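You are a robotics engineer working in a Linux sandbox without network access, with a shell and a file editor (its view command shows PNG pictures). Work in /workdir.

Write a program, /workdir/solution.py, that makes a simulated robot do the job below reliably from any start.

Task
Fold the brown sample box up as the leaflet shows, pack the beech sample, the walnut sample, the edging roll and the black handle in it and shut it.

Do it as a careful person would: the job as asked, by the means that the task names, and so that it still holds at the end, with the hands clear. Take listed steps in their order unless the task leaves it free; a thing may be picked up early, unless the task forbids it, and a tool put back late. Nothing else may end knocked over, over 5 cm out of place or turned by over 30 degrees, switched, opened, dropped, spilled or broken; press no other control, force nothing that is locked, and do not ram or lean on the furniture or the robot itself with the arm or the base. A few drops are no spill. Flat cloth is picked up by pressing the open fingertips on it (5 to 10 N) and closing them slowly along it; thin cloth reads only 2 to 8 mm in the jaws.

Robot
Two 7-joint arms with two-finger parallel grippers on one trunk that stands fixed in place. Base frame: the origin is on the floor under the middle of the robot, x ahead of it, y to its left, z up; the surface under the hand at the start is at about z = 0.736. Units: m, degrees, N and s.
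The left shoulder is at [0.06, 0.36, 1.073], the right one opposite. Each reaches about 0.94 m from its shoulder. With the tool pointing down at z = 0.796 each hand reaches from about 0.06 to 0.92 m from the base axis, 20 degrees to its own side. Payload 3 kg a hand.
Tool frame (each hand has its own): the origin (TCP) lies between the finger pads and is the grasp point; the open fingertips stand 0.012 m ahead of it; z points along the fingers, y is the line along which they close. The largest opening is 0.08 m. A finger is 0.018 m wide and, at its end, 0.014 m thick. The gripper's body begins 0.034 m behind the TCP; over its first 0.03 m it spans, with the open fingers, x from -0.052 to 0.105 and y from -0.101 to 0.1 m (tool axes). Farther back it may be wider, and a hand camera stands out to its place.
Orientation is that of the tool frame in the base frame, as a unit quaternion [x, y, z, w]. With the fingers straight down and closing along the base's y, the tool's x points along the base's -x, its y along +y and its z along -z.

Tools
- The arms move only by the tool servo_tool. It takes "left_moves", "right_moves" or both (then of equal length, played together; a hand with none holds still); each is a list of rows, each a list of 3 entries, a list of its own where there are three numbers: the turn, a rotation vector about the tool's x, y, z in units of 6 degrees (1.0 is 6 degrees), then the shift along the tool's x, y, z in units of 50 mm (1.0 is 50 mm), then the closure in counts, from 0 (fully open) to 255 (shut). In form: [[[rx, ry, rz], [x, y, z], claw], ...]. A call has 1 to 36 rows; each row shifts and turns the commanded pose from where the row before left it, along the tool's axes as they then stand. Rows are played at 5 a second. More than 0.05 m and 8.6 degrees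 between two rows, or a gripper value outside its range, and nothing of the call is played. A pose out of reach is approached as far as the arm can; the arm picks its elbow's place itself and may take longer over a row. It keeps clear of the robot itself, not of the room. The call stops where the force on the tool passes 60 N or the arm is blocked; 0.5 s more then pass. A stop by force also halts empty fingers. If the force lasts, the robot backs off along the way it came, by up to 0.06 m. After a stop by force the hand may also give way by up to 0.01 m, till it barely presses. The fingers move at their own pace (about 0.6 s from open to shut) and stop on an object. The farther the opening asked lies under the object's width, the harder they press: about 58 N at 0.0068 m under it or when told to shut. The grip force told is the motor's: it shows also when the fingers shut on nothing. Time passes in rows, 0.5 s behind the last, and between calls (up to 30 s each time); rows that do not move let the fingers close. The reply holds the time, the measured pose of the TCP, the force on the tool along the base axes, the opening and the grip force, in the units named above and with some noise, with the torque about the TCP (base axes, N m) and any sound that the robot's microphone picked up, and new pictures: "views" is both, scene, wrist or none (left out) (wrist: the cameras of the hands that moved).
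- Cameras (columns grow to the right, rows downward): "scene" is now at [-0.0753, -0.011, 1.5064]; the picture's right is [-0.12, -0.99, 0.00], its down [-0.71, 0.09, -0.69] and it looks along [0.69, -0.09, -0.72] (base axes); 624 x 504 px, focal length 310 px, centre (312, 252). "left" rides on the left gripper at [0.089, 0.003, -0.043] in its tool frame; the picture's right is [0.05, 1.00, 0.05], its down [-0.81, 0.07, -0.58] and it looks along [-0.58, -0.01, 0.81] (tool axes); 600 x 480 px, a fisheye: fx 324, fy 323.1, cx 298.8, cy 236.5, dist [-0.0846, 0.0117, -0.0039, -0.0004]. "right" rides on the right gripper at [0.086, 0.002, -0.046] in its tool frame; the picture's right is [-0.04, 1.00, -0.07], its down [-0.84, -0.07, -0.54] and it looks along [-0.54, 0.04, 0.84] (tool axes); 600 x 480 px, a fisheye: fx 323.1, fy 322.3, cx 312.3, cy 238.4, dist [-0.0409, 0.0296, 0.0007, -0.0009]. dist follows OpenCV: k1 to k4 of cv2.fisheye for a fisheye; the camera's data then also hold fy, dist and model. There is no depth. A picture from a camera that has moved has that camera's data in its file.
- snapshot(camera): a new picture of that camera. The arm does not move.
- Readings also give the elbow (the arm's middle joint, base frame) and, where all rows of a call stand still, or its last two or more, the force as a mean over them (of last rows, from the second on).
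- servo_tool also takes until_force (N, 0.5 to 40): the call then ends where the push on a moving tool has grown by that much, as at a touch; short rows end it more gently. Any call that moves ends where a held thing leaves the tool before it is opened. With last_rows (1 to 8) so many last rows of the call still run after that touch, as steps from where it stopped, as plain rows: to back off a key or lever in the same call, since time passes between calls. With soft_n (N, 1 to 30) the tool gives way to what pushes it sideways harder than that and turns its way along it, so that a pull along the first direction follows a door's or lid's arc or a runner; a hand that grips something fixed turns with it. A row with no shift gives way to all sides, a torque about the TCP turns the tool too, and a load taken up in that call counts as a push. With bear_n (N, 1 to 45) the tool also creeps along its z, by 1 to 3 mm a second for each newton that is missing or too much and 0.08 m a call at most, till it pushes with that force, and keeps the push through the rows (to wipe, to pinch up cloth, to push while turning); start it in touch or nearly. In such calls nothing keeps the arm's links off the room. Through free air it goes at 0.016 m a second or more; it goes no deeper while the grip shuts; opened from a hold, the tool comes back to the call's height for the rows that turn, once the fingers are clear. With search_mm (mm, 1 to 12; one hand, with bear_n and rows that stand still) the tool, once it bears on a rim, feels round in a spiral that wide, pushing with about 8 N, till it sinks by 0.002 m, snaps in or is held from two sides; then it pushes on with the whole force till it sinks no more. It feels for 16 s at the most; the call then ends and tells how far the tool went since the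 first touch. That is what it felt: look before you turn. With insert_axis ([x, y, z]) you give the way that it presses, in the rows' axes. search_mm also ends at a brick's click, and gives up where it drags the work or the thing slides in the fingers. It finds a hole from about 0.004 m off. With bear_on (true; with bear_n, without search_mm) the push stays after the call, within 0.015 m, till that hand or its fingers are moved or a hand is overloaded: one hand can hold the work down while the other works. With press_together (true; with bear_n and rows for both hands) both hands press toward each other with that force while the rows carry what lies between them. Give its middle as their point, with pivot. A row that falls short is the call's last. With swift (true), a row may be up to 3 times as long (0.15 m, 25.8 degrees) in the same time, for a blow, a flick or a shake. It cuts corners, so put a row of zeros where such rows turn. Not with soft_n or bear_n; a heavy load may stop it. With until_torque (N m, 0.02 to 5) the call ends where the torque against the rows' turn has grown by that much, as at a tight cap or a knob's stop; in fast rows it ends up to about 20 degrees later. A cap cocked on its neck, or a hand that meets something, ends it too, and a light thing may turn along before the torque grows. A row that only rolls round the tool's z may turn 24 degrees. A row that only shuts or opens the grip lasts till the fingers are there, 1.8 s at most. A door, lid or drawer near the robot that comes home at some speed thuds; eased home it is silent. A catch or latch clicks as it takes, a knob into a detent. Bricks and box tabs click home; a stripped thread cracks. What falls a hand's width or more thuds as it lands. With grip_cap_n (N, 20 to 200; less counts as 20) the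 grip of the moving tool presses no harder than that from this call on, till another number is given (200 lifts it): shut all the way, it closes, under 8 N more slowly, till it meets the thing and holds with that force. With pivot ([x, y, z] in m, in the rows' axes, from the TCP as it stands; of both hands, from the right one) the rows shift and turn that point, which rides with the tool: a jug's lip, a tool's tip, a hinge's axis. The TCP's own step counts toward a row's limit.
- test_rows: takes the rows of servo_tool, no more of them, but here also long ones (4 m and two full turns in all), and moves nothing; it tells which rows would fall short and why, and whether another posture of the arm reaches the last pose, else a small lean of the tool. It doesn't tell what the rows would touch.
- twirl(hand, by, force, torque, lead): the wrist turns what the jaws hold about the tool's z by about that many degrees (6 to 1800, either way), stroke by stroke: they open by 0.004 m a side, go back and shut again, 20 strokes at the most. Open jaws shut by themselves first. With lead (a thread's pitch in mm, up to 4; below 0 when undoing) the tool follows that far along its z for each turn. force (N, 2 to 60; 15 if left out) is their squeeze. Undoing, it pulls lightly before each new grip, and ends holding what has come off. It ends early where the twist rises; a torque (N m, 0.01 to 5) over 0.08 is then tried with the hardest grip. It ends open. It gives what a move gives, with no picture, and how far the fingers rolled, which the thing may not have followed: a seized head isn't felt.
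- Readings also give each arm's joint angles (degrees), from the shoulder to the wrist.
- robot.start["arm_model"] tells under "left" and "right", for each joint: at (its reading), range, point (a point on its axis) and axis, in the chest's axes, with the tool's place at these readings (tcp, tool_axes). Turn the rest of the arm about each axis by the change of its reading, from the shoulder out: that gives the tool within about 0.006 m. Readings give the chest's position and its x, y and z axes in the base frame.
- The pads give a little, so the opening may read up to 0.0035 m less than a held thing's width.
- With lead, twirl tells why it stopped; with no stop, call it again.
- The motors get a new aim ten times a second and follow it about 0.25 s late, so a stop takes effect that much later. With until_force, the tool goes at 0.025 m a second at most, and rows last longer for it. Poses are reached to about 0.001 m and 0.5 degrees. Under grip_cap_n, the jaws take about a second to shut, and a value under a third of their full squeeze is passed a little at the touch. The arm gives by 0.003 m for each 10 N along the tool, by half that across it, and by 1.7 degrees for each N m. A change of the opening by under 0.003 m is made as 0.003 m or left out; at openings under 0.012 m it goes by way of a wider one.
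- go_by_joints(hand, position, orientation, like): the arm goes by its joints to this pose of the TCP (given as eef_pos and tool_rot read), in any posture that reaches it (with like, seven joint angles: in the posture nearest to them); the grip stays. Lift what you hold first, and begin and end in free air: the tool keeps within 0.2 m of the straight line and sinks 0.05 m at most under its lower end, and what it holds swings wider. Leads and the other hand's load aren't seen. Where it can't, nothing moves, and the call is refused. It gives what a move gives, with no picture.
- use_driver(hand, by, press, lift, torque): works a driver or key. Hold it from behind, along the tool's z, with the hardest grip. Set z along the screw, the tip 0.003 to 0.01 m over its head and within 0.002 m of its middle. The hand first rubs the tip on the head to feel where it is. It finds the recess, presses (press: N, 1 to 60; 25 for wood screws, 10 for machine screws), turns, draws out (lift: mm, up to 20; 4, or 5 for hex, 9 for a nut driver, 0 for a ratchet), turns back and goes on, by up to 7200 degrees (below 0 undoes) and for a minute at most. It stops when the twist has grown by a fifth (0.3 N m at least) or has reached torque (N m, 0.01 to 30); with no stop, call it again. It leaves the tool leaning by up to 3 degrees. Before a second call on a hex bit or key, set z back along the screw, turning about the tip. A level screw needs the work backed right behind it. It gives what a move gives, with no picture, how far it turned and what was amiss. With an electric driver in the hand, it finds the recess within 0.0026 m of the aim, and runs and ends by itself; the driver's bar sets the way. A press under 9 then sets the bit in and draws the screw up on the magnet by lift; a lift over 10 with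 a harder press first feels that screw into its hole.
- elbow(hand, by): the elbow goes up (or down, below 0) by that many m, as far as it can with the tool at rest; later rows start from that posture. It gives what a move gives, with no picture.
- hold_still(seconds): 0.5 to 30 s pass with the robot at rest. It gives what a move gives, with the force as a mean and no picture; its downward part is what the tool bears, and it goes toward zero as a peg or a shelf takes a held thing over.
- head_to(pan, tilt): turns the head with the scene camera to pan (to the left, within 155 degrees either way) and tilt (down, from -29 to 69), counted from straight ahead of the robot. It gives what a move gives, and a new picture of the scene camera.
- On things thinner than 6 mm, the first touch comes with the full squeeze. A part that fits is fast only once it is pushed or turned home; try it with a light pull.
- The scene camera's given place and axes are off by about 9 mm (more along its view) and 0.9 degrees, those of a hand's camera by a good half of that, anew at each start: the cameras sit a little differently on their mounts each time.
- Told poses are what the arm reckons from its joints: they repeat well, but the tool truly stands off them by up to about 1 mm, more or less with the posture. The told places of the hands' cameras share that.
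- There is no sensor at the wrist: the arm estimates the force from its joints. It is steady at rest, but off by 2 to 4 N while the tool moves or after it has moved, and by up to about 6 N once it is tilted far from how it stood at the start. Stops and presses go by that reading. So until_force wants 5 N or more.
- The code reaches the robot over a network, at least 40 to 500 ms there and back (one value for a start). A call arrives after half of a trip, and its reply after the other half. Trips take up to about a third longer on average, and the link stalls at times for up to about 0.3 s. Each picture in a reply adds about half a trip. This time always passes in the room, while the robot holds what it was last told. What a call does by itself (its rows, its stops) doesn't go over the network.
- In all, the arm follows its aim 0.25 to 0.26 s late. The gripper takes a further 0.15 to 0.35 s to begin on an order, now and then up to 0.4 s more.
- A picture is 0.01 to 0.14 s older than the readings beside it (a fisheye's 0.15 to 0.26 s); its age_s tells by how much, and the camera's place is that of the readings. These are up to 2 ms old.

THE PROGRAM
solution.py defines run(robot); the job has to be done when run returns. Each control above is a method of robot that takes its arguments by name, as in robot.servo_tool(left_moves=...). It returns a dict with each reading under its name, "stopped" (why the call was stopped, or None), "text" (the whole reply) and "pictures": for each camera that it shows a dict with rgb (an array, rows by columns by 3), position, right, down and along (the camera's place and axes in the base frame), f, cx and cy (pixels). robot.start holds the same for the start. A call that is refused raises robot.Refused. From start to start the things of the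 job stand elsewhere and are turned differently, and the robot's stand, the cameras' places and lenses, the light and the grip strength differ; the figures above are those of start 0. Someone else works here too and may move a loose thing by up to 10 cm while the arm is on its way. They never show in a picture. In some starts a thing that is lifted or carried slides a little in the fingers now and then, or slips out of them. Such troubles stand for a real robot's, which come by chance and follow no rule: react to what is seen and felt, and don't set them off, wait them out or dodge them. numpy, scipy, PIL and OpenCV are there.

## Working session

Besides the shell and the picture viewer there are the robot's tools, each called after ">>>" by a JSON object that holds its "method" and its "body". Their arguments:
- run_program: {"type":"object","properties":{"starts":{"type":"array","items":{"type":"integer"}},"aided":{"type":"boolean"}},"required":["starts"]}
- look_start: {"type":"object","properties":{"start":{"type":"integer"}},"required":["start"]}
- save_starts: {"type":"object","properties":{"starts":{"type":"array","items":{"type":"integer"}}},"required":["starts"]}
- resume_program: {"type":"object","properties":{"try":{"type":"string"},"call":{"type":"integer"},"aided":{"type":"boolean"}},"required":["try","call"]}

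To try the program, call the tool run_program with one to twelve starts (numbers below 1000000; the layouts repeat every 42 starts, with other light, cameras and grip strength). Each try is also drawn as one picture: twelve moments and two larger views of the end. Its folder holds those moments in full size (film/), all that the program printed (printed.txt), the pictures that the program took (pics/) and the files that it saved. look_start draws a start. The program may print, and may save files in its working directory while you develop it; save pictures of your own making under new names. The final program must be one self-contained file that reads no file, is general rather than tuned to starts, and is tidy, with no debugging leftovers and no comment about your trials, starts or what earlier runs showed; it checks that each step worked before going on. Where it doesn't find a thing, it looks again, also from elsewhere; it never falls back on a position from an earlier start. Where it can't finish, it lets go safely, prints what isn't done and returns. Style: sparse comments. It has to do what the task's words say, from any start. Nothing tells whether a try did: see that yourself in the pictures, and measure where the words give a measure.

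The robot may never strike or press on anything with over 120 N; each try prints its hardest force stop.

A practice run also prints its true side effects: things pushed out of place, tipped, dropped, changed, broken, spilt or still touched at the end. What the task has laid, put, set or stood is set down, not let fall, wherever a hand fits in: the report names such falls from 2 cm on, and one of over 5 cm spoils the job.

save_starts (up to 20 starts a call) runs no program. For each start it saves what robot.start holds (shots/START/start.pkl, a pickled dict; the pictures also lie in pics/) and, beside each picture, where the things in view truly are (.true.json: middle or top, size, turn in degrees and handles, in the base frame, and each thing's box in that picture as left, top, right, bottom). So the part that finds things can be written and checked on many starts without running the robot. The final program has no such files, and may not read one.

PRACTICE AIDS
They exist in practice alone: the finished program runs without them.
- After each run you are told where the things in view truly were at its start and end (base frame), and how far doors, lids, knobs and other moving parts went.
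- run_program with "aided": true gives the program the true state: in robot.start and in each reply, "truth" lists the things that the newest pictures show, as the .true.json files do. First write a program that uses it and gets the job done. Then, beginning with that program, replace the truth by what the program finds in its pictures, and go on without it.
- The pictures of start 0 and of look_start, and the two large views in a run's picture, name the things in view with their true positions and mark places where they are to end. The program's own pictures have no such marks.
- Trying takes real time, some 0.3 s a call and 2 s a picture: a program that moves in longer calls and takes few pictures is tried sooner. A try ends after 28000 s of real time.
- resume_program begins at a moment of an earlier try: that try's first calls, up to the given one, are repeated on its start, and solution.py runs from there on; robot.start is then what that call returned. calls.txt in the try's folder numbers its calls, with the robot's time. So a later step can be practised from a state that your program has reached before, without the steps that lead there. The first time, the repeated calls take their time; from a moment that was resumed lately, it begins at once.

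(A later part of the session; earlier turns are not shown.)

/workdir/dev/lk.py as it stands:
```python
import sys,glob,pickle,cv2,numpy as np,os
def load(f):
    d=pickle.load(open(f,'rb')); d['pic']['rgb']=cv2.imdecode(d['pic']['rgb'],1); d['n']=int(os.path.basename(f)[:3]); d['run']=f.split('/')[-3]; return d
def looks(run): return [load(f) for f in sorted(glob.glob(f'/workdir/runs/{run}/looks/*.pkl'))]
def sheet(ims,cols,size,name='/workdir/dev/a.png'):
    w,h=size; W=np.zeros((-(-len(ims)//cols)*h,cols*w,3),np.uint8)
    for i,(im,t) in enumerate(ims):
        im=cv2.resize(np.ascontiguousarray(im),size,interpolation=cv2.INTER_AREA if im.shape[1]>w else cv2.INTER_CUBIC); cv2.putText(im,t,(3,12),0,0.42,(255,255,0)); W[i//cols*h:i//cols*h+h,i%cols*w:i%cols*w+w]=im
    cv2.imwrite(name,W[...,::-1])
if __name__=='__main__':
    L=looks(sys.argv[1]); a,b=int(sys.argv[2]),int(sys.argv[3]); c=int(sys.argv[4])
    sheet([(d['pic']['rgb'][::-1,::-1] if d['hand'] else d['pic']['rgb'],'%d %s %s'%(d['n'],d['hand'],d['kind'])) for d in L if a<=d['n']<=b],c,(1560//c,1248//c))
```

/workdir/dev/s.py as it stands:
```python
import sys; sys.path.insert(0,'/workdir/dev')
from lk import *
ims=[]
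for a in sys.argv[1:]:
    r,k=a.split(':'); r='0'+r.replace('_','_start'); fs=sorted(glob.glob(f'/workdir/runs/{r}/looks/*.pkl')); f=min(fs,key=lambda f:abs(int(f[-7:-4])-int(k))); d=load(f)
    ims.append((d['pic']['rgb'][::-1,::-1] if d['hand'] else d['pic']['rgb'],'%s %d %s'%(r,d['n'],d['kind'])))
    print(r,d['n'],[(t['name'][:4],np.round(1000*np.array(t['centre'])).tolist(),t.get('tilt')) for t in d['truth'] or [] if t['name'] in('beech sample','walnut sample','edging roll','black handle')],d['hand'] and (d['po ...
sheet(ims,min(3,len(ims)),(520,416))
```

```bash
cd /workdir && cat src/z_dev.py; tail -n3 runs/079_start153/log.txt; tail -qn1 runs/07[89]*/log.txt; dev/t 79_153 520 551
```

```text
# ---------------------------------------------------------------- development only
import os, pickle, time, glob, traceback, sys
from scipy.spatial import cKDTree
sys.path.insert(0,'/workdir'); sys.path.insert(0,'/workdir/dev')
from lib import true_pose
np.set_printoptions(precision=1,suppress=True,linewidth=200)
LOG=['log.txt']
def log(*a):
    with open(LOG[0],'a') as f: print(*a,file=f)
TN={'right side':('side',1),'left side':('side',-1),'right front ear':('ear',1,-1),'left front ear':('ear',-1,-1),'right back ear':('ear',1,1),'left back ear':('ear',-1,1),'front wall':'front','wall top':'top','inner wall':'inner','back wall':'back','lid':'lid','right lid wing':('wing',1),'left lid wing':('wing',-1),'lid flap':'flap'}
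def short(k): return k if isinstance(k,str) else k[0]+''.join('+' if v>0 else '-' for v in k[1:])
def true_item(t,z):
    s=1000*np.array(t['size']); s=(s[1],s[2],s[0]) if 'handle' in t['name'] else (s[1],s[0],s[2])
    return Block(pose((*(1000*np.array(t['centre'][:2])),z),rz(t['yaw']+90)),s)
def stand_block(x,y,yaw,z): return Block(pose((x,y,z),rz(yaw)@ry(27),(-100,0,0)),(200,420,297))
def true_stand(t,z):
    yaw=t['yaw']+90; c,s=cs(yaw); return stand_block(1000*t['centre'][0]-96*c,1000*t['centre'][1]-96*s,yaw,z)
def arm_balls(h,q):
    T,P,A=h.forward(q); f=A[4]*np.sign(A[4]@(P[4]-P[3])); z=T[:3,2]
    side=A[5]*np.sign(A[5]@np.cross(P[6]-P[5],z))*-h.side
    seg=lambda a,b,r:np.c_[np.linspace(a,b,6),np.full(6,r)]
    G=apply(T,gripper_points(h.jaw))[::3]
    return np.r_[seg(P[3]-A[3]*60,P[3]+A[3]*60,60),seg(P[4]-f*310,P[4]-f*210,60),seg(P[4]-f*200+side*60,P[4]+side*85,35),seg(P[5]-side*10,P[5]+side*70,50),seg(P[6]-z*150,P[6]-z*20,47)]
NARROW=np.concatenate([shell(*b) for b in BODY[:3]+BRACKET])
def gpts(j): return np.concatenate([NARROW]+[shell(*b) for b in finger_blocks(j)])
class DevRig(Rig):
    def __init__(s,robot):
        super().__init__(robot); s.n=0; s.T={}; s.seen={}; s.old={}; s.worst={}; s.note(robot.start); s.job=None; s.trace=[]
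    def note(s,rep):
        for t in rep.get('truth') or []: s.T[t['name']]=t; s.seen[t['name']]=s.n
        if rep.get('truth'): s.trep=rep
    def true_folds(s): return {v:s.T['brown sample box '+k]['now'] for k,v in TN.items() if s.seen.get('brown sample box '+k)==s.n}
    def call(s,tool,**kw):
        s.n+=1; rep=super().call(tool,**kw); s.note(rep)
        for l in rep['text'].split('\n'):
            if 'out of reach' in l and 'short by' in l: log('  !',s.n,l[:10],l[58:170])
            if 'heard' in l and 'click, click' not in l: log('  !',s.n,l[:100])
        if rep.get('stopped') and s.n>20: log('  !',s.n,'STOP',rep['stopped'][11:70].replace('the force on the tool changed by as muc','touch'))
        if s.job:
            j=s.job; R=j.box[:3,:3].T; out='%d %s %s t%.0f'%(s.n,[f.name for f in traceback.extract_stack() if f.name not in('call','move','shift','grip','wait','<lambda>')][-1],tool[:5],s.reply['time_s'])
            def ch(k,v,tol):
                if k in s.old and np.max(np.abs(np.array(v)-s.old[k]))<tol: return False
                s.old[k]=np.array(v); return True
            out+=''.join(' %s=%.0f'%(short(k),v) for k,v in s.true_folds().items() if ch(k,v,1.5))
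            if s.seen.get('brown sample box')==s.n:
                t=s.T['brown sample box']; v=[*apply(inverse(j.box),1000*np.array(t['centre'])),wrap(t['yaw']-j.yaw),t['tilt']]
                if ch('box',v,1.5): out+=' box %.0f %.0f %.0f y%.0f t%.0f'%tuple(v)
            for h in (s.left,s.right):
                if ch(h.name+'e',R@h.give,1.2): out+=' %s:e %.1f %.1f %.1f'%(h.name[0],*(R@h.give))
                if ch(h.name+'F',R@h.force,4): out+=' %s:F %.0f %.0f %.0f'%(h.name[0],*(R@h.force))
                if ch(h.name+'g',h.gap,0.4) and abs(h.gap-h.jaw)>1.8: out+=' %s:g%.1f'%(h.name[0],h.gap)
            with open(LOG[0].replace('log','trace'),'a') as f: print(out,file=f)
            a,b=arm_balls(s.left,s.left.joints),arm_balls(s.right,s.right.joints)
            s.low('arms',(np.linalg.norm(a[:,None,:3]-b[None,:,:3],axis=2)-a[:,3:]-b[:,3]).min())
            for h in (s.left,s.right): s.low('elbow',(h.forward(h.joints)[1][3][2]-j.box[2,3])/5); s.low('q5',-abs(h.joints[4]))
        return rep
    def low(s,k,v):
        if v<s.worst.get(k,(1e9,))[0]: s.worst[k]=(round(float(v)),s.n)
    def move(s,paths,**kw):
        if s.job:
            cur={h:(h.aim,h.jaw) for h in (s.left,s.right)}
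            for i in range(max(map(len,paths.values()))):
                new=dict(cur)
                for h,p in paths.items(): w=p[min(i,len(p)-1)]; new[h]=(w[0],cur[h][1] if w[1] is None else w[1])
                n=1+int(max(np.linalg.norm(new[h][0][:3,3]-cur[h][0][:3,3])+2*np.linalg.norm(turn_vector((inverse(new[h][0])@cur[h][0])[:3,:3])) for h in cur)/40)
                for t in np.linspace(0,1,n+1)[1:]:
                    G=[apply(blend(cur[h][0],new[h][0],t),gpts(new[h][1])[::2]) for h in cur]
                    if np.linalg.norm(G[0].mean(0)-G[1].mean(0))<300: s.low('grips',cKDTree(G[0]).query(G[1],distance_upper_bound=40)[0].min().clip(0,99))
                    for g in G:
                        s.low('body',g[:len(NARROW)//2,2].min()-s.job.box[2,3])
                        if s.job.stand: s.low('stand',s.job.stand.distance(g))
                        if s.job.items and 'pack' not in s.job.stage and 'room' not in s.job.stage and 'shut' not in s.job.stage: s.low('items',clearance(g,s.job.items.values()))
                cur=new
        return super().move(paths,**kw)
RealRig=Rig; Rig=DevRig
class DevJob(Job):
    stage=''; res=[]; panels=()
    def view(s,hand=None):
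        v=super().view(hand); rig=s.rig; kind=[f.name for f in traceback.extract_stack() if f.name not in('view','<listcomp>','<lambda>')][-1]
        pic=dict(v.lens,rgb=cv2.imencode('.png',v.lens['rgb'])[1]); os.makedirs('looks',exist_ok=True); s.truth=rig.trep['truth'] if rig.seen and max(rig.seen.values())==rig.n else None
        pickle.dump(dict(kind=kind,stage=s.stage,hand=hand and hand.name,pic=pic,panels=s.panels,card=hand and hand.card_colour,mount=v.mount,poses={h.name:(h.pose,h.gap) for h in (s.left,s.right)},box=s.box,folds=dict(s.folds),items={k:(b.frame,b.size) for k,b in s.items.items()},truth=s.truth,T=rig.T),open('looks/%03d.pkl'%rig.n,'wb'))
        return v
    def box_err(s):
        x=s.truth and true_pose(dict(truth=s.truth))
        if x is None: return np.zeros(3)
        d=inverse(s.on_bench(1000*x[0],1000*x[1],x[2]))@s.box; return np.array([*d[:2,3],heading(d)])
    def look(s,hand,*panels):
        old=s.box; s.panels=panels; r=super().look(hand,*panels); e=s.box_err(); d=inverse(old)@s.box; f=s.rig.true_folds()
        if np.hypot(*d[:2,3])>8 or abs(heading(d))>3: log('  ',s.rig.n,'box moved',d[:2,3],round(heading(d),1))
        if np.hypot(*e[:2])>3.5 or abs(e[2])>1.3: log('  !',s.rig.n,'look err',e)
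        if HELP and s.truth:
            s.folds.update({k:f[k] for k in panels if k in f})
            if np.hypot(*e[:2])>4: s.box=s.box@inverse(pose((*e[:2],0),rz(e[2])))
        return r
    def measure_fold(s,v,k,*a):
        r=super().measure_fold(v,k,*a); f=s.rig.true_folds()
        if abs(r-f.get(k,r))>5 or k=='lid' or r<35: s.res+=['%s=%.0f'%(short(k),r)+('/%.0f'%f[k] if k in f else '')]
        return r
    def survey(s):
        super().survey(); t=s.rig.T.get('brown sample box')
        s.res=(['z %.1f'%(s.box[2,3]-1000*t['foot_top_z'][0]),s.box_err()] if t else [])
    def item_err(s,name,tag):
        if name not in s.rig.T: return
        t=true_item(s.rig.T[name],s.box[2,3]); e=inverse(t.frame)@s.items[name].frame; a=0 if 'sample' not in name else wrap(heading(e),0,180)
        if np.hypot(*e[:2,3])>(6 if tag=='see' else 12) or abs(a)>8: log('  !',s.rig.n,tag,name,'err',e[:2,3],round(a))
    def sees_item(s,hand,name):
        s.panels=name; r=super().sees_item(hand,name)
        if not r: log('  !',s.rig.n,name,'not seen')
        s.item_err(name,'see'); return r
    def search(s,views,names,least):
        m=super().search(views,names,least)
        if m: log('  !',s.rig.n,'missing',m)
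        for n in names:
            if n not in m: s.item_err(n,'search')
        return m
    def lever(s,hand,name,spot,width,squeeze):
        if squeeze>4: log('  !',s.rig.n,'second lever',name)
        super().lever(hand,name,spot,width,squeeze)
    def lock_front(s):
        n=s.rig.n; r=super().lock_front(); f=s.rig.true_folds(); s.res+=['lock %d top=%s ff%s'%(s.rig.n-n,f.get('top'),s.rig.reply['right_finger_force'])]; return r
    def release(s,hand,T):
        n=s.rig.n; super().release(hand,T)
        if s.rig.n-n>4: log('  !',n,'clung',s.rig.n-n)
    def stand_back(s):
        log('  FAILED',s.rig.n,sys.exc_info()[1])
        for c in ('scene','left','right'): s.rig.call('snapshot',camera=c)
        if not RETRY: raise RuntimeError('stop')
        super().stand_back()
HELP=False; RETRY=True
def run(robot,cls=None,until=None):
    job=(cls or DEVJOB)(robot); rig=job.rig; rig.job=job; first=0; t0=time.time(); st=robot.start
    key=lambda r:np.r_[r['left_eef_pos'],r['right_eef_pos'],r['time_s']/1000]
    if st['time_s']>1:
        d,f=min(((pickle.load(open(f,'rb')),f) for f in glob.glob('/workdir/runs/*/ck_*.pkl')),key=lambda x:np.linalg.norm(x[0]['key']-key(st)))
        log('resumed',f); first=d['step']; rig.n=d['n']; rig.T=d['T']; rig.clicks=d['clicks']
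        job.__dict__.update(d['job']); job.items={k:Block(*v) for k,v in d['items'].items()}; job.stand=Block(*d['stand'])
        for h in (job.left,job.right): h.aim,h.jaw,h.mount,h.card_colour=d[h.name]
    for i,(name,step) in enumerate(job.steps()):
        if i<first: continue
        if i>(until or UNTIL): break
        job.stage=name; job.res=[]; rig.worst={}; err=None
        try: err=job.attempt(step)
        except RuntimeError as e: err=e
        except Failed as e: err=e
        except Exception: err=traceback.format_exc()
        lim=dict(arms=25,grips=8,body=10,stand=8,items=6,elbow=50,q5=-130)
        log(i,name[-14:],'c%d t%.0f'%(rig.n+1,rig.reply['time_s']),*job.res,*['%s%s'%(k,v) for k,v in rig.worst.items() if v[0]<lim[k]])
        if err:
            log('FAILED',err)
            for c in ('scene','left','right'): rig.call('snapshot',camera=c)
            break
        rig.wait(0.5)
        if LOG[0]=='log.txt': pickle.dump(dict(key=key(rig.reply),step=i+1,n=rig.n,T=rig.T,clicks=rig.clicks,job={k:v for k,v in job.__dict__.items() if k not in('rig','left','right','hands','items','stand','bench_views')},items={k:(v.frame,v.size) for k,v in job.items.items()},stand=(job.stand.frame,job.stand.size),**{h.name:(h.aim,h.jaw,h.mount,h.card_colour) for h in (job.left,job.right)}),open('ck_%d.pkl'%i,'wb'))
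    log('real %.0f'%(time.time()-t0))
DEVJOB=DevJob; UNTIL=99
16 e black handle c519 t923
17 utting the box c551 t988 lid=89/82
real 1012
real 1142
real 1207
real 1132
real 1113
real 1136
real 1219
real 1102
real 1117
real 1051
real 1184
real 1033
real 1012
real 1060
real 1118
real 1126
real 1172
real 1030
real 1171
real 1223
real 1085
520 travel
521 settle go_by t929
522 touch
523 touch r:e 0.7 -0.1 2.8 r:F -4 -1 8
524 hold r:e 0.8 -0.1 6.7 r:F -6 -2 16
525 hold r:e 2.3 0.3 4.8 r:F 1 2 13
526 shut back=87 lid=5 l:F 3 1 -1
527 shut back=91 lid=29 l:e 0.3 0.5 0.8
528 shut lid=48
529 shut hold_ t946 box 4 -2 3 y-0 t0
530 shut flap=59 r:e -0.2 -0.3 -0.2 r:F -1 -0 -2
531 shut box 3 -3 3 y-0 t0 r:g26.3
532 shut lid=65 box 3 -6 3 y-0 t0
533 shut
534 shut back=89 lid=69 flap=104 box 3 -0 3 y-0 t0
535 shut lid=71 r:F -1 -2 2
536 shut lid=74
537 shut lid=78 flap=100
538 shut flap=96 l:e 0.3 0.4 2.1
539 shut l:F -1 0 5
540 shut box 6 -5 3 y-0 t0 l:e 2.7 -1.4 14.4 l:F -3 5 28
541 shut hold_ t970 back=91
542 shut ear++=90 ear-+=90 back=86 lid=82 flap=92 box 4 -2 3 y-0 t0 l:e -0.3 -0.2 -0.3 l:F -1 -1 -1
543 rise
544 rest
545 travel
546 settle go_by t977
547 shut hold_ t983
550 rest box 0 -2 3 y0 t0
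551 run hold_ t989
```

```bash
cd /workdir && ls runs/079_start153/looks | tail -8; python3 dev/s.py 79_153:549 79_153:516; grep -h "the box c" runs/0[67]*/log.txt | awk '{print $NF}' | sort | uniq -c; cat runs/079_start153/log.txt; dev/t 79_155 520 600 | tail -25
```

```text
478.pkl
492.pkl
494.pkl
499.pkl
502.pkl
516.pkl
518.pkl
549.pkl
079_start153 549 [('beec', [525.0, 103.0, 745.0], 0), ('waln', [562.0, 40.0, 745.0], 0), ('edgi', [597.0, 97.0, 745.0], 0), ('blac', [493.0, 37.0, 742.0], 90)] (array([564., -42., 873.]), 80)
079_start153 516 [('beec', [525.0, 105.0, 745.0], 0), ('waln', [563.0, 43.0, 745.0], 0), ('edgi', [598.0, 100.0, 745.0], 0), ('blac', [494.0, 39.0, 742.0], 90)] (array([549.,  80., 872.]), 80)
      1 lid=89/82
      3 lid=89/91
     12 lid=89/92
      3 lid=90/91
     13 lid=90/92
      2 lid=90/93
      1 lid=91/92
      1 lid=92/92
      1 lid=92/93
0 ing the things c43 t69 z 0.5 [ 0.5  0.5 -0. ]
1 making room c67 t140
2 ding the sides c100 t201
3 ding the sides c142 t278
4 lding the ears c164 t320
5 lding the ears c187 t363
6 lding the ears c210 t408
7 lding the ears c232 t449
8 the front wall c290 t544 lock 23 top=92.9 ff29.2 grips(6, 266)
9  the lid wings c331 t614
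10  the lid wings c359 t668
11 g the lid flap c401 t742
12  the back wall c422 t785
13 e beech sample c446 t820
14  walnut sample c470 t852
15 he edging roll c495 t888
  ! 516 look err [-3.6 -0.1 -0.1]
16 e black handle c519 t923
17 utting the box c551 t988 lid=89/82
real 1012
576 travel
577 settle go_by t1031
578 touch
579 touch r:e -0.2 -0.0 2.9 r:F 1 2 7
580 hold r:e -0.2 -0.0 6.8 r:F -3 -1 15
581 hold r:e 0.6 0.1 4.9
582 shut back=87 lid=5 r:F 2 2 12
583 shut back=90 lid=29
584 shut lid=48
585 shut hold_ t1049
586 shut l:e 0.1 0.2 1.5 r:e -0.3 -0.1 -0.1 r:F 1 0 -1
587 shut box 2 -2 2 y0 t0 r:g26.2
588 shut lid=63 box 2 -7 2 y0 t0
589 shut
590 shut back=88 lid=69 flap=106 box 1 -1 2 y0 t0 l:F 1 3 0
591 shut lid=71
592 shut lid=74
593 shut lid=78 flap=102
594 shut lid=81 flap=94 r:e 0.3 -1.6 0.1
595 shut ear-+=89 back=86 flap=92 box 0 -3 2 y0 t0
596 shut lid=92 flap=88
597 shut hold_ t1074
598 shut l:F 0 -1 -1
599 rise l:e 0.3 0.4 0.2
600 rest l:e 0.7 -0.9 0.2
```

View /workdir/dev/a.png

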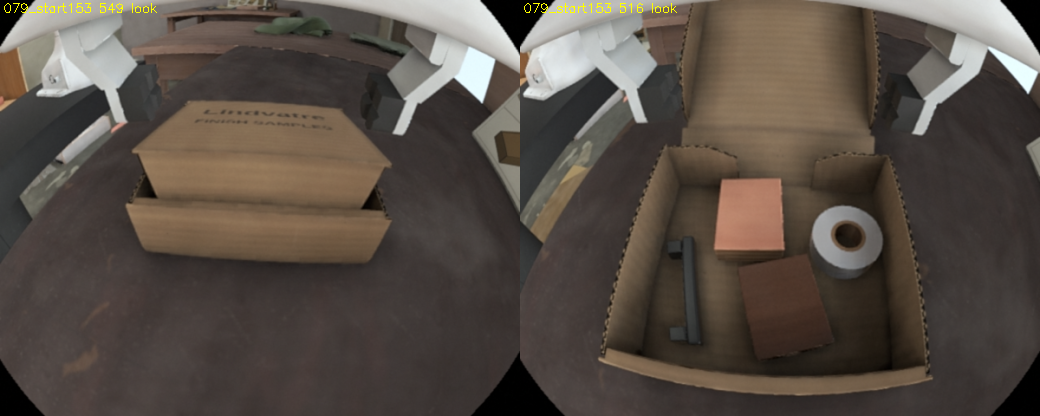

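```bash
cd /workdir && cat src/b_model.py && cat src/e_place.py
```

```text
CARD = 3.0
WALL = 49.2
SIDE_X, EAR_Y, END_Y, WING_X, LID_Y, FLAP_Y = 86.5, 78.2, 81.6, 81.9, 130.8, 284.1


def mirrored(half):
    return half + [(-x, y) for x, y in reversed(half)]


def cut_blank():
    """Panel: (parent, a point of its crease, the direction it points in, outline), all lying flat."""
    panels = {
        'base': (None, (0, 0), 0, mirrored([(SIDE_X, -END_Y), (SIDE_X, END_Y)])),
        'front': ('base', (0, -END_Y), -90, mirrored([(88.3, -END_Y), (88.3, -130.5)])),
        'top': ('front', (0, -130.5), -90, mirrored([(84.5, -130.5), (84.5, -137.4)])),
        'inner': ('top', (0, -137.4), -90, mirrored([(83.8, -137.4), (81, -183.5), (65, -183.5), (65, -186.7),
                                                     (31, -186.7), (31, -183.5)])),
        'back': ('base', (0, END_Y), 90, mirrored([(87, END_Y), (87, LID_Y)])),
        'lid': ('back', (0, LID_Y), 90, mirrored([(WING_X, LID_Y), (WING_X, FLAP_Y)])),
        'flap': ('lid', (0, FLAP_Y), 90, mirrored([(78, FLAP_Y), (66.4, 325.5)])),
    }
    wing = [(WING_X, 137), (90, 138.9), (100, 145.6), (110, 158), (123.6, 182), (123.6, 261.7), (WING_X, 278.3)]
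    ears = {e: [(90.5, EAR_Y), (90.5, end), (123.8, end), (133.8, end - 20), (133.8, EAR_Y)]
            for e, end in ((-1, 136.7), (1, 134.6))}
    for s in (1, -1):
        side = [(SIDE_X, -EAR_Y), (SIDE_X + WALL, -EAR_Y), (SIDE_X + WALL, EAR_Y), (SIDE_X, EAR_Y)]
        panels['side', s] = ('base', (s * SIDE_X, 0), 90 - 90 * s, [(s * x, y) for x, y in side])
        panels['wing', s] = ('lid', (s * WING_X, 0), 90 - 90 * s, [(s * x, y) for x, y in wing])
        for e in (1, -1):
            panels['ear', s, e] = (('side', s), (0, e * EAR_Y), 90 * e, [(s * x, e * y) for x, y in ears[e]])
    return panels


PANELS = cut_blank()


def carried_by(name):
    return [name] + [child for other, panel in PANELS.items() if panel[0] == name for child in carried_by(other)]


def panel_frames(folds):
    frames = {None: np.eye(4)}
    for name, (parent, crease, direction, _) in PANELS.items():
        c, s = cs(direction)
        pivot = (*crease, CARD / 2)
        frames[name] = frames[parent] @ pose(pivot, turn(folds[name] * np.array([s, -c, 0])), pivot)
    return frames


def shell(x, y, z, spacing=9):
    axes = [np.linspace(a, b, 2 + int(abs(b - a) / spacing)) for a, b in (x, y, z)]
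    grid = np.stack(np.meshgrid(*axes, indexing='ij'), -1)
    outer = np.ones(grid.shape[:3], bool)
    outer[1:-1, 1:-1, 1:-1] = False
    return grid[outer]


BODY = [((-22, 22), (-101, 101), (-100, -34)), ((-32, 32), (-60, 60), (-100, -45)),
        ((-52, -20), (-28, 28), (-95, -45)), ((-48, 48), (-48, 48), (-260, -100))]
BRACKET = [((70, 105), (-22, 22), (-72, -42)), ((30, 85), (-15, 15), (-100, -70))]
BODY_POINTS = np.concatenate([shell(*block, spacing=16) for block in BODY + BRACKET])


def finger_blocks(jaw):
    blocks = [((-9, 9), (jaw / 2, jaw / 2 + 14), (-14, 12)), ((-10, 10), (jaw / 2, jaw / 2 + 26), (-34, -14))]
    return blocks + [(x, (-y[1], -y[0]), z) for x, y, z in blocks]


def gripper_points(jaw):
    return np.concatenate([BODY_POINTS] + [shell(*block) for block in finger_blocks(jaw)])


class Block:
    """A thing on the bench: a frame under its middle with x along it, and its length, width and height."""

    def __init__(self, frame, size):
        self.frame, self.size = frame, np.array(size, float)

    @property
    def place(self):
        return self.frame[:3, 3]

    def points(self):
        length, width, height = self.size
        return apply(self.frame, shell((-length / 2, length / 2), (-width / 2, width / 2), (0, height), 12))

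    def distance(self, points):
        excess = np.abs(apply(inverse(self.frame), points) - UP * self.size / 2) - self.size / 2
        return (np.linalg.norm(np.maximum(excess, 0), axis=-1) + np.minimum(excess.max(-1), 0)).min(-1)


def clearance(points, blocks):
    return np.min([block.distance(points) for block in blocks], axis=0)


class Workplace:
    """What is known of the box and the things round it, and the ways of finding it out."""

    def __init__(self, robot):
        self.rig = Rig(robot)
        self.left, self.right = self.rig.left, self.rig.right
        self.hands = {1: self.left, -1: self.right}
        self.box = pose((0, 0, 736))
        self.folds = dict.fromkeys(PANELS, 0.0)
        self.stand, self.items = None, {}

    @property
    def yaw(self):
        return wrap(heading(self.box), 60)

    def on_bench(self, x, y, yaw):
        return pose((x, y, self.box[2, 3]), rz(yaw))

    def at(self, point, R, jaw=None, tip=TIP):
        return self.box @ pose(point, R, tip), jaw

    def shift(self, hand, by, **options):
        hand.shift(self.box[:3, :3] @ np.array(by, float), **options)

    def height(self, hand, tip=TIP):
        return apply(hand.pose, tip)[2] - self.box[2, 3]

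    def rise(self, hand, height=130):
        if self.height(hand) < height - 2:
            hand.shift(UP * (height + self.box[2, 3] - apply(hand.aim, TIP)[2]))

    def rest(self, *hands):
        for hand in hands:
            self.rise(hand)
        self.rig.move({hand: hand.route(pose((440, 560 * hand.side, self.box[2, 3] + 260), down(180)), 80)
                       for hand in hands})

    def require(self, holds, problem):
        if not holds:
            raise Failed(problem)

    def touch(self, hand, spot, R, jaw=60, level=CARD):
        """Sets the fingertips on the card at a known level, which also tells the bench's height."""
        tip = (9 if R[2, 0] < -0.05 else 0, 0, 12)
        hand.move(self.at((*spot, level + 55), R, jaw, tip), self.at((*spot, level + 9), R, jaw, tip))
        hand.move(self.at((*spot, level - 3), R, jaw, tip), step=1.5)
        for _ in range(3):
            if hand.give[2] > 1.8:
                break
            hand.shift(-3 * UP, step=1.5)
        self.require(hand.give[2] > 1.8, 'the fingers did not meet the card')
        if level == CARD:
            self.box = pose(UP * (self.height(hand, tip) - CARD)) @ self.box

    def view(self, hand=None):
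        camera, hidden = hand.name if hand else 'scene', []
        self.rig.wait(0.5)
        picture = self.rig.call('snapshot', camera=camera)['pictures'][camera]
        for other in (self.left, self.right):
            blocks = finger_blocks(other.gap) + ([] if other is hand else BODY + BRACKET)
            hidden += [apply(other.pose, shell(*np.add(block, (-4, 4)), spacing=30)) for block in blocks]
        return View(picture, hand.mount if hand else np.eye(4), hidden)

    def hover(self, hand, point, azimuth, height=190):
        """A view from as nearly above the point as the arm comes with ease."""
        shoulder = apply(self.rig.chest, 1000 * hand.model['point'][0])[:2]
        way = np.minimum(point[:2], 700) - shoulder
        x, y = shoulder + way * min(1, 720 / np.linalg.norm(way))
        hand.travel(pose((x, y, self.box[2, 3] + height), down(azimuth), TIP), 80)
        return self.view(hand)

    def marks(self, view, names=PANELS, folds=None):
        return box_marks(folds or self.folds, apply(inverse(self.box), view.eye), names)

    def measure_fold(self, view, name, angles=range(0, 125, 2)):
        def support(angle):
            marks = self.marks(view, [name] if name[0] == 'side' else carried_by(name), {**self.folds, name: angle})
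            seen = agreement(view, moved(self.box, marks))
            return seen.sum() / (len(seen) + 4) - 1e-4 * abs(angle - self.folds[name])

        self.folds[name] = max(angles, key=support)
        return self.folds[name]

    def look(self, hand, *changed):
        """Finds the box by the panels that have not changed, then the fold angles of those that have."""
        view = self.view(hand)
        loose = [('side', s) for s in (1, -1) if self.folds['side', s] > 45 > self.folds['front']]
        moving = [name for parent in (*changed, *loose) for name in carried_by(parent)]
        marks = self.marks(view, [name for name in PANELS if name not in moving])
        box, score = locate(view, marks, self.box, 18, 6, (-3, 0, 3), 4.0, trust=0.01)
        if score < 0.55:
            far, far_score = locate(view, marks, self.box, 120, 10, np.arange(-30, 31, 5), 5.0)
            if far_score > score + 0.15:
                box, score = far, far_score
        self.require(score > 0.35, 'the box is not where it should be')
        self.box = box
        for name in changed:
            self.measure_fold(view, name, range(-40 if name[0] == 'ear' else 0, 125, 2))
        return view

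    def find_box(self):
        """Finds the box roughly with the head's camera."""
        for pan, tilt in ((3, 48), (20, 52), (-14, 44)):
            self.rig.call('head_to', pan=pan, tilt=tilt)
            view = self.view()
            marks = box_marks(self.folds, 1000 * UP)
            box, score = locate(view, marks[marks[:, 6] == 0], self.on_bench(600, 120, 0), 300, 15,
                                np.arange(0, 360, 6), 3.0)
            if score > 0.4:
                self.box = box
                return view
        raise Failed('the box was not found')

    def find_stand(self, scene, views):
        rough, _ = locate(scene, STAND_MARKS, self.on_bench(850, 150, 0), 300, 12, np.arange(-16, 17, 4), 2.0)
        view = max(views, key=lambda view: len(agreement(view, moved(rough, STAND_MARKS))))
        foot, score = locate(view, STAND_MARKS, rough, 48, 6, (-3, 0, 3), 3.0)
        self.require(score > 0.5, "the leaflet's stand was not found")
        self.stand = Block(foot @ pose(R=ry(27), at=(-100, 0, 0)), (200, 420, 297))

    def search(self, views, names, least):
        """Finds items in the views, the clearest first. Returns the names of those that it did not find."""
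        plan, missing = Plan(views, self.box[2, 3]), list(names)
        spots = shell((450, 800), (-300, 150), (0, 1))
        beside_box = np.any(np.abs(apply(inverse(self.box), spots)[:, :2] - (0, 70)) > (140, 260), axis=1)
        colours = self.right.card_colour, plan.colour_at(spots[beside_box])

        def vacant(place):
            known = [item for name, item in self.items.items() if name not in missing]
            return clearance([place + 8 * UP], [self.stand] + known) > 4

        while missing:
            fits = {name: search_item(views, plan, name, *colours, vacant) for name in missing}
            name = max(fits, key=lambda name: fits[name][1])
            if fits[name][1] < least:
                break
            self.items[name] = fits[name][0]
            missing.remove(name)
        return missing

    def find_items(self, names, views=()):
        right, views = self.right, list(views)
        self.rest(self.left)
        self.rise(right)
        over_box = [(apply(self.box, (0, y, 0)), azimuth) for y, azimuth in ((10, 280), (-120, 200), (-60, 330))]
        further = [((660, -380), 215), ((640, -200), 270), ((420, -180), 300)]
        for spots, least in (([] if views else SURVEY_SPOTS, 0.45), (over_box, 0.42), (further, 0.33)):
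            views += [self.hover(right, spot, azimuth, 200) for spot, azimuth in spots]
            names = self.search(views, names, least)
            if not names:
                return
        raise Failed(f'the {names[0]} was not found')

    def sees_item(self, hand, name):
        """Whether an item lies about where it should. The nearer its fit, the fainter it may be."""
        expected = self.items[name]
        item, score = fit_item(self.view(hand), name, expected.frame, hand.card_colour, 15, 30)
        seen = score > min(0.42, 0.22 + 0.018 * np.linalg.norm(item.place - expected.place))
        if seen:
            self.items[name] = item
        return seen

    def find_item(self, hand, name):
        if not self.sees_item(hand, name):
            self.find_items([name])

    def survey(self):
        left, right = self.left, self.right
        self.rest(left, right)
        scene = self.find_box()
        views = {left: [self.hover(left, apply(self.box, (0, y, 0)), azimuth)
                        for y, azimuth in ((160, 185), (-40, 185), (20, 35))]}
        self.box = max((locate(view, FLAT_MARKS, self.box @ flip, 45, 7.5, (-4, 0, 4), 4.0)
                        for view, flip in product(views[left], (pose(), pose((0, 140, 0), rz(180))))),
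                       key=lambda found: found[1])[0]
        R = down(120 - self.yaw)
        left.travel(*self.at((0, 30, 45), R, 60))
        self.require(not left.lower(*self.at((0, 30, -35), R)), 'the fingers did not meet the card')
        self.box = pose(UP * (self.height(left) - CARD)) @ self.box
        self.touch(left, (0, 30), R)
        self.rest(left)
        spots = [(apply(self.box, (0, 120, 0)), 325), (apply(self.box, (0, -40, 0)), 215)] + SURVEY_SPOTS
        views[right] = [self.hover(right, spot, azimuth, 200) for spot, azimuth in spots]
        self.box, score = calibrate(views, self.box)
        self.require(score > 0.6, 'the cameras do not agree on the blank')
        for hand, own in views.items():
            hand.mount = own[0].mount
            hand.card_colour = Plan(own, self.box[2, 3]).colour_at(apply(self.box, shell((-70, 70), (-70, 70), (0, 1))))
        self.find_stand(scene, views[left] + views[right])
        self.find_items(ITEMS, views[right])
```

```bash
cd /workdir && python3 - <<'E'
import pickle,glob
for r in ['079_start153','079_start155','079_start157','079_start178']:
    fs=sorted(glob.glob(f'runs/{r}/looks/*.pkl'))
    for f in fs[-2:]:
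        d=pickle.load(open(f,'rb'))
        print(r,f[-7:-4],{k[17:]:v.get('now') for k,v in d['T'].items() if k.startswith('brown sample box ')})
    print({k:(v['centre'],v['size'],v['yaw']) for k,v in d['T'].items() if k in('brown sample box','beech sample','walnut sample','edging roll','black handle')})
E
ls runs/079_start153/film
```

```text
079_start153 518 {'inside': None, 'right side': 90.6, 'right back ear': 91.0, 'left lid wing': 91.8, 'left back ear': 91.5, 'right front ear': 89.6, 'back wall': 40.9, 'right lid wing': 94.7, 'left side': 89.5, 'lid': 0.0, 'lid flap': 60.9, 'front wall': 89.4, 'wall top': 92.9, 'inner wall': 86.3, 'left front ear': 89.6}
079_start153 549 {'inside': None, 'right side': 90.6, 'right back ear': 90.0, 'left lid wing': 91.8, 'left back ear': 89.9, 'right front ear': 89.6, 'back wall': 86.4, 'right lid wing': 96.1, 'left side': 89.5, 'lid': 81.8, 'lid flap': 91.9, 'front wall': 89.4, 'wall top': 92.8, 'inner wall': 86.3, 'left front ear': 89.6}
{'brown sample box': ([0.549, 0.066, 0.734], [0.173, 0.163, 0.003], 9.0), 'beech sample': ([0.525, 0.103, 0.745], [0.047, 0.062, 0.019], 13.0), 'walnut sample': ([0.562, 0.04, 0.745], [0.047, 0.062, 0.019], -155.0), 'edging roll': ([0.597, 0.097, 0.745], [0.052, 0.052, 0.018], 140.0), 'black handle': ([0.493, 0.037, 0.742], [0.012, 0.08, 0.021], 91.0)}
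079_start155 574 {'inside': None, 'left side': 89.6, 'left back ear': 90.6, 'left front ear': 89.6, 'back wall': 41.6, 'front wall': 89.4, 'wall top': 90.2, 'left lid wing': 93.2, 'lid flap': 60.4, 'lid': 0.0, 'right lid wing': 92.6, 'right back ear': 89.9, 'right side': 90.1, 'right front ear': 89.6, 'inner wall': 88.9}
079_start155 605 {'inside': None, 'left side': 89.6, 'left back ear': 89.4, 'left front ear': 89.6, 'back wall': 87.4, 'front wall': 89.4, 'wall top': 90.2, 'left lid wing': 93.0, 'lid flap': 87.8, 'lid': 91.6, 'right lid wing': 92.4, 'right back ear': 89.4, 'right side': 90.1, 'right front ear': 89.6, 'inner wall': 88.9}
{'brown sample box': ([0.544, 0.066, 0.75], [0.173, 0.163, 0.003], 11.0), 'beech sample': ([0.52, 0.103, 0.76], [0.046, 0.061, 0.017], -165.0), 'walnut sample': ([0.559, 0.042, 0.76], [0.046, 0.061, 0.017], -154.0), 'edging roll': ([0.59, 0.099, 0.76], [0.049, 0.049, 0.018], 126.0), 'black handle': ([0.491, 0.034, 0.758], [0.013, 0.084, 0.021], 94.0)}
079_start157 653 {'inside': None, 'front wall': 89.4, 'right side': 89.8, 'wall top': 90.3, 'right front ear': 89.6, 'back wall': 40.9, 'left side': 89.4, 'inner wall': 88.9, 'right back ear': 90.3, 'lid': -0.1, 'left lid wing': 92.4, 'left back ear': 89.6, 'right lid wing': 92.7, 'lid flap': 59.9, 'left front ear': 89.6}
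079_start157 684 {'inside': None, 'front wall': 89.4, 'right side': 89.8, 'wall top': 90.3, 'right front ear': 89.6, 'back wall': 87.4, 'left side': 89.4, 'inner wall': 88.8, 'right back ear': 89.4, 'lid': 92.3, 'left lid wing': 92.0, 'left back ear': 89.4, 'right lid wing': 92.3, 'lid flap': 87.3, 'left front ear': 89.6}
{'brown sample box': ([0.547, 0.067, 0.732], [0.173, 0.163, 0.003], 9.0), 'beech sample': ([0.525, 0.102, 0.743], [0.042, 0.056, 0.019], 14.0), 'walnut sample': ([0.563, 0.04, 0.743], [0.042, 0.056, 0.019], 25.0), 'edging roll': ([0.593, 0.096, 0.744], [0.049, 0.049, 0.021], 48.0), 'black handle': ([0.504, 0.039, 0.74], [0.012, 0.079, 0.021], 116.0)}
079_start178 572 {'inside': None, 'left side': 89.8, 'left back ear': 90.0, 'left front ear': 89.6, 'left lid wing': 93.2, 'back wall': 41.0, 'front wall': 89.4, 'lid': -0.0, 'lid flap': 58.9, 'right lid wing': 91.5, 'right back ear': 91.5, 'right side': 90.3, 'wall top': 90.1, 'right front ear': 89.6, 'inner wall': 89.1}
079_start178 603 {'inside': None, 'left side': 89.8, 'left back ear': 89.4, 'left front ear': 89.6, 'left lid wing': 92.8, 'back wall': 87.3, 'front wall': 89.4, 'lid': 91.6, 'lid flap': 87.9, 'right lid wing': 91.2, 'right back ear': 89.4, 'right side': 90.3, 'wall top': 90.1, 'right front ear': 89.6, 'inner wall': 89.1}
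{'brown sample box': ([0.548, 0.068, 0.744], [0.173, 0.163, 0.003], 10.0), 'beech sample': ([0.527, 0.105, 0.754], [0.045, 0.061, 0.018], -167.0), 'walnut sample': ([0.566, 0.042, 0.754], [0.045, 0.061, 0.018], 25.0), 'edging roll': ([0.596, 0.099, 0.755], [0.049, 0.049, 0.018], 149.0), 'black handle': ([0.495, 0.037, 0.752], [0.013, 0.087, 0.021], 92.0)}
00_0s.png
01_34s.png
02_58s.png
03_118s.png
04_168s.png
05_245s.png
06_310s.png
07_425s.png
08_584s.png
09_766s.png
10_850s.png
11_989s.png
```

```bash
cd /workdir && cat dev/slots.py; cat dev/lk.py; cat dev/q; cat dev/x; cat dev/build; cat dev/final
```

```text
import numpy as np
from scipy.optimize import differential_evolution as de
def rect(a,b,n=5):
    t=np.linspace(-1,1,n); return np.r_[np.c_[t*a,t*0+b],np.c_[t*a,t*0-b],np.c_[t*0+a,t*b],np.c_[t*0-a,t*b]]
th=np.linspace(0,6.283,20,endpoint=False)
dims=[(32,24),(32,24),None,(43,16)]; gw=[24,24,26,4]
pts=[rect(32,24),rect(32,24),26*np.c_[np.cos(th),np.sin(th)],rect(43,16)]
def tf(P,v): c,s=np.cos(v[2])[:,None],np.sin(v[2])[:,None]; return v[0][:,None]+c*P[:,0]-s*P[:,1],v[1][:,None]+s*P[:,0]+c*P[:,1]
def sd(i,v,X,Y):
    c,s=np.cos(v[2])[:,None],np.sin(v[2])[:,None]; x,y=X-v[0][:,None],Y-v[1][:,None]; x,y=c*x+s*y,-s*x+c*y
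    if dims[i] is None: return (np.hypot(x,y)-26).min(1)
    a,b=abs(x)-dims[i][0],abs(y)-dims[i][1]; return (np.hypot(np.maximum(a,0),np.maximum(b,0))+np.minimum(np.maximum(a,b),0)).min(1)
def f(x,order):
    V=x.reshape(4,3,-1); m=[]
    for i in range(4):
        X,Y=tf(pts[i],V[i]); m+=[(81-abs(X)).min(1),(Y+69).min(1),(77-Y).min(1)]
        A,B=tf(rect(10,gw[i]+26,2),V[i]); m+=[(88-abs(A)).min(1),(B+76).min(1),(80-B).min(1)]
        F=tf(rect(9,gw[i]+15),V[i])
        for j in range(4):
            if j!=i:
                m.append(sd(j,V[j],X,Y))
                if order is None or order.index(j)<order.index(i): m.append(sd(j,V[j],*F))
    return -np.min(m,0)
for order in (None,):
  for seed in range(6):
    r=de(f,[(-60,60),(-55,60),(0,3.1416)]*4,args=(order,),vectorized=True,updating='deferred',seed=seed,popsize=25,maxiter=700,tol=1e-4,polish=False,recombination=0.9,strategy='currenttobest1bin',mutation=(0.4,0.8))
    v=r.x.reshape(4,3); v[:,2]=np.degrees(v[:,2]); print(order,round(-r.fun,1),np.round(v).astype(int).tolist())
import sys,glob,pickle,cv2,numpy as np,os
def load(f):
    d=pickle.load(open(f,'rb')); d['pic']['rgb']=cv2.imdecode(d['pic']['rgb'],1); d['n']=int(os.path.basename(f)[:3]); d['run']=f.split('/')[-3]; return d
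def looks(run): return [load(f) for f in sorted(glob.glob(f'/workdir/runs/{run}/looks/*.pkl'))]
def sheet(ims,cols,size,name='/workdir/dev/a.png'):
    w,h=size; W=np.zeros((-(-len(ims)//cols)*h,cols*w,3),np.uint8)
    for i,(im,t) in enumerate(ims):
        im=cv2.resize(np.ascontiguousarray(im),size,interpolation=cv2.INTER_AREA if im.shape[1]>w else cv2.INTER_CUBIC); cv2.putText(im,t,(3,12),0,0.42,(255,255,0)); W[i//cols*h:i//cols*h+h,i%cols*w:i%cols*w+w]=im
    cv2.imwrite(name,W[...,::-1])
if __name__=='__main__':
    L=looks(sys.argv[1]); a,b=int(sys.argv[2]),int(sys.argv[3]); c=int(sys.argv[4])
    sheet([(d['pic']['rgb'][::-1,::-1] if d['hand'] else d['pic']['rgb'],'%d %s %s'%(d['n'],d['hand'],d['kind'])) for d in L if a<=d['n']<=b],c,(1560//c,1248//c))
#!/bin/bash
/workdir/dev/p $1 | sed -E 's/\[[0-9]+ c[0-9]+( (flap|wing.|lid)=[0-9\/]+)?\] //g; s/\[0 c4[0-9] z[^]]*\]\] //; s/a move was stopped: stopped in //; s/; the commanded pose.*//' | grep -v '^real' | cut -c1-200
#!/bin/bash
cd /workdir; cat src/[a-y]_*.py dev/x_head.py - > solution.py; python3 -c "import ast;ast.parse(open('solution.py').read())"
#!/bin/bash
# build [extra python line]
cd /workdir; cat src/[a-y]_*.py src/z_dev.py > solution.py; echo "$1" >> solution.py; python3 -c "import ast;ast.parse(open('solution.py').read())"
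#!/bin/bash
cd /workdir; cat src/[a-y]_*.py > solution.py; python3 -c "import ast;ast.parse(open('solution.py').read())"; awk 'length>120{print FILENAME":"FNR": long"}' src/[a-y]_*.py; wc -l solution.py
```

```bash
cd /workdir && cat src/a_robot.py
```

```text
"""Folds the sample box, packs the four samples into it and shuts it.

Lengths are in mm and angles in degrees. The box frame has its origin on the bench under the middle
of the base, y toward the lid and z up.
"""
from contextlib import suppress
from copy import copy
from functools import cached_property, lru_cache, partial
from itertools import product

import cv2
import numpy as np
from scipy.ndimage import map_coordinates, maximum_filter
from scipy.optimize import least_squares
from scipy.spatial.transform import Rotation

TIP = (0, 0, 12)
UP = np.array([0.0, 0.0, 1.0])


class Failed(Exception):
    pass


def cs(angle):
    return np.cos(np.radians(angle)), np.sin(np.radians(angle))


def turn(vector):
    return cv2.Rodrigues(np.radians(np.asarray(vector, float)))[0]


def turn_vector(R):
    return Rotation.from_matrix(R).as_rotvec(degrees=True)


def rx(angle):
    return turn((angle, 0, 0))


def ry(angle):
    return turn((0, angle, 0))


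def rz(angle):
    return turn((0, 0, angle))


def wrap(angle, middle=0.0, period=360.0):
    return (angle - middle + period / 2) % period - period / 2 + middle


def down(azimuth, lean=0, roll=0):
    """Tool down with its camera toward azimuth; the body leans that way and rolls to the left of it."""
    return rz(azimuth) @ rx(-roll) @ ry(lean) @ np.diag([1.0, -1.0, -1.0])


def pose(point=(0, 0, 0), R=np.eye(3), at=(0, 0, 0)):
    """The pose with rotation R that brings its own point `at` to `point`."""
    T = np.eye(4)
    T[:3, :3] = R
    T[:3, 3] = np.asarray(point, float) - R @ np.asarray(at, float)
    return T


def apply(T, points):
    return np.asarray(points, float) @ T[:3, :3].T + T[:3, 3]


def inverse(T):
    return pose((0, 0, 0), T[:3, :3].T, T[:3, 3])


def heading(T):
    return np.degrees(np.arctan2(T[1, 0], T[0, 0]))


def blend(A, B, share):
    R = A[:3, :3] @ turn(share * turn_vector(A[:3, :3].T @ B[:3, :3]))
    return pose(A[:3, 3] + share * (B[:3, 3] - A[:3, 3]), R)


class Hand:
    """One arm. A path is a list of (pose, opening); an opening of None keeps the jaws as they are."""

    def __init__(self, rig, name):
        self.rig, self.name = rig, name
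        self.side = 1 if name == 'left' else -1
        self.model = {key: np.array(value, float) for key, value in rig.arm_model[name].items()}
        self.mid_azimuth = 110 if name == 'left' else 250
        self.mount = np.eye(4)
        self.card_colour = None
        self.picked_at = None
        self.aim, self.jaw = self.pose, self.gap

    @property
    def pose(self):
        reply = self.rig.reply
        R = Rotation.from_quat(reply[self.name + '_tool_rot']).as_matrix()
        return pose(1000 * np.array(reply[self.name + '_eef_pos']), R)

    @property
    def force(self):
        return np.array(self.rig.reply[self.name + '_force'])

    @property
    def gap(self):
        return 1000 * self.rig.reply[self.name + '_finger_gap']

    @property
    def joints(self):
        return np.array(self.rig.reply[self.name + '_joint angles'])

    @property
    def give(self):
        return apply(self.pose, TIP) - apply(self.aim, TIP)

    def forward(self, joints):
        model, T = self.model, self.rig.chest
        points, axes = [], []
        for point, axis, angle in zip(1000 * model['point'], model['axis'], joints - model['at']):
            points.append(apply(T, point))
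            axes.append(T[:3, :3] @ axis)
            T = T @ pose(point, turn(axis * angle / np.linalg.norm(axis)), point)
        return T @ pose(1000 * model['tcp'], model['tool_axes'].T), np.array(points), np.array(axes)

    def posture(self, T):
        """Joint angles for T with the elbow up and a little outward, or None if it is out of reach."""
        low, high = self.model['range'].T
        low, high = low + (3, 3, 3, 38, 3, 3, 3), high - 3
        way = T[:3, 3] - apply(self.rig.chest, 1000 * self.model['point'][0])
        bearing = np.degrees(np.arctan2(way[1], way[0]))
        wrist = -self.side * (bearing + 180 - wrap(heading(T), self.mid_azimuth))
        for swivel in (np.interp(np.hypot(*way[:2]), (400, 580), (15, 35)), 10, -10):
            joints = np.clip([-self.side * bearing - swivel, 35, swivel, 110, 0, 35, wrist], low, high)
            for _ in range(30):
                now, points, axes = self.forward(joints)
                error = np.r_[T[:3, 3] - now[:3, 3], 4 * turn_vector(T[:3, :3] @ now[:3, :3].T)]
                if np.linalg.norm(error) < 0.5:
                    return joints
                J = np.c_[np.radians(np.cross(axes, now[:3, 3] - points)), 4 * axes].T
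                J[:, 2] = 0
                step = J.T @ np.linalg.solve(J @ J.T + 0.05 * np.eye(6), error)
                joints = np.clip(joints + step * min(1, 15 / np.abs(step).max()), low, high)
        return None

    def reaches(self, *poses):
        return all(self.posture(T) is not None for T in poses)

    def move(self, *path, **options):
        return self.rig.move({self: path}, **options)

    def shift(self, by, jaw=None, **options):
        return self.move((pose(by) @ self.aim, jaw), **options)

    def grip(self, jaw, **options):
        return self.move((self.aim, jaw), **options)

    def lower(self, T, jaw=None):
        """Goes to T gently. False if something is in the way."""
        stopped = self.move((T, jaw), step=4, until_force=10, may_stop=True)
        return not stopped and self.give[2] < 3

    def route(self, T, jaw=None):
        """A straight path to T that turns the wrist the way its range allows."""
        first, last = (wrap(heading(P), self.mid_azimuth) for P in (self.aim, T))
        A, B = (pose(P[:3, 3], rz(-heading(P)) @ P[:3, :3]) for P in (self.aim, T))
        path = []
        for share in np.linspace(0, 1, 2 + int(abs(last - first) / 60))[1:]:
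            P = blend(A, B, share)
            path.append((pose(P[:3, 3], rz(first + share * (last - first)) @ P[:3, :3]), jaw))
        return path

    def travel(self, T, jaw=None):
        self.move(*self.route(T, jaw))
        self.settle()

    def settle(self):
        """In free air: brings the elbow clear of the bench and the other arm, and the tool onto its aim."""
        joints = self.posture(self.aim)
        if joints is None:
            return
        elbow_way = self.forward(joints)[1][3] - self.forward(self.joints)[1][3]
        if np.linalg.norm(elbow_way) > 45 or np.linalg.norm(self.give) > 1.8:
            with suppress(Failed):
                self.rig.call('go_by_joints', hand=self.name, position=(self.aim[:3, 3] / 1000).tolist(),
                              orientation=Rotation.from_matrix(self.aim[:3, :3]).as_quat().tolist(),
                              like=joints.tolist())


class Rig:
    def __init__(self, robot):
        self.robot, self.reply = robot, robot.start
        self.arm_model = robot.start['arm_model']
        self.chest = pose(1000 * np.array(self.reply['chest position']), np.array(self.reply['chest axes']).T)
        self.left, self.right = Hand(self, 'left'), Hand(self, 'right')
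        self.clicks = 0

    def call(self, tool, **arguments):
        try:
            reply = getattr(self.robot, tool)(**arguments)
        except self.robot.Refused as refusal:
            raise Failed(f'{tool} was refused: {refusal}') from None
        if 'left_eef_pos' in reply:
            self.reply = reply
        self.clicks += sum(line.count('click') for line in reply['text'].splitlines() if 'heard' in line)
        return reply

    def wait(self, seconds):
        self.call('hold_still', seconds=seconds)

    def move(self, paths, step=45.0, swing=8.0, may_stop=False, **options):
        """Plays the hands' paths together, waypoint by waypoint. Returns why it stopped, if it did."""
        rows = {hand: [] for hand in paths}
        for index in range(max(map(len, paths.values()))):
            goals = {hand: path[min(index, len(path) - 1)] for hand, path in paths.items()}
            changes = {hand: inverse(hand.aim) @ goals[hand][0] for hand in paths}
            turns = {hand: turn_vector(changes[hand][:3, :3]) for hand in paths}
            count = max(max(np.linalg.norm(changes[hand][:3, 3]) / step, np.linalg.norm(turns[hand]) / swing)
                        for hand in paths)
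            count = max(1, int(np.ceil(count - 1e-6)))
            for hand, (goal, jaw) in goals.items():
                hand.aim, hand.jaw = goal, hand.jaw if jaw is None else jaw
                closure = int(round(np.clip(255 * (1 - hand.jaw / 80), 0, 255)))
                for row in range(count):
                    shift = turn(turns[hand] * row / count).T @ changes[hand][:3, 3] / count
                    rows[hand].append([(turns[hand] / count / 6).tolist(), (shift / 50).tolist(), closure])
        stopped = None
        try:
            for first in range(0, len(next(iter(rows.values()))), 36):
                moves = {hand.name + '_moves': rows[hand][first:first + 36] for hand in paths}
                reply = self.call('servo_tool', **moves, **options)
                stopped = reply['stopped']
                if stopped and may_stop:
                    break
                if stopped:
                    raise Failed(f'a move was stopped: {stopped}')
            if not stopped and any(np.linalg.norm(hand.give) > 22 for hand in paths):
                raise Failed('a hand fell short of its aim')
        except Failed:
            for hand in paths:
                hand.aim = hand.pose
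            raise
        for hand in paths:
            if stopped or hand.name + ' hand out of reach' in reply['text']:
                hand.aim = hand.pose
        return stopped
```

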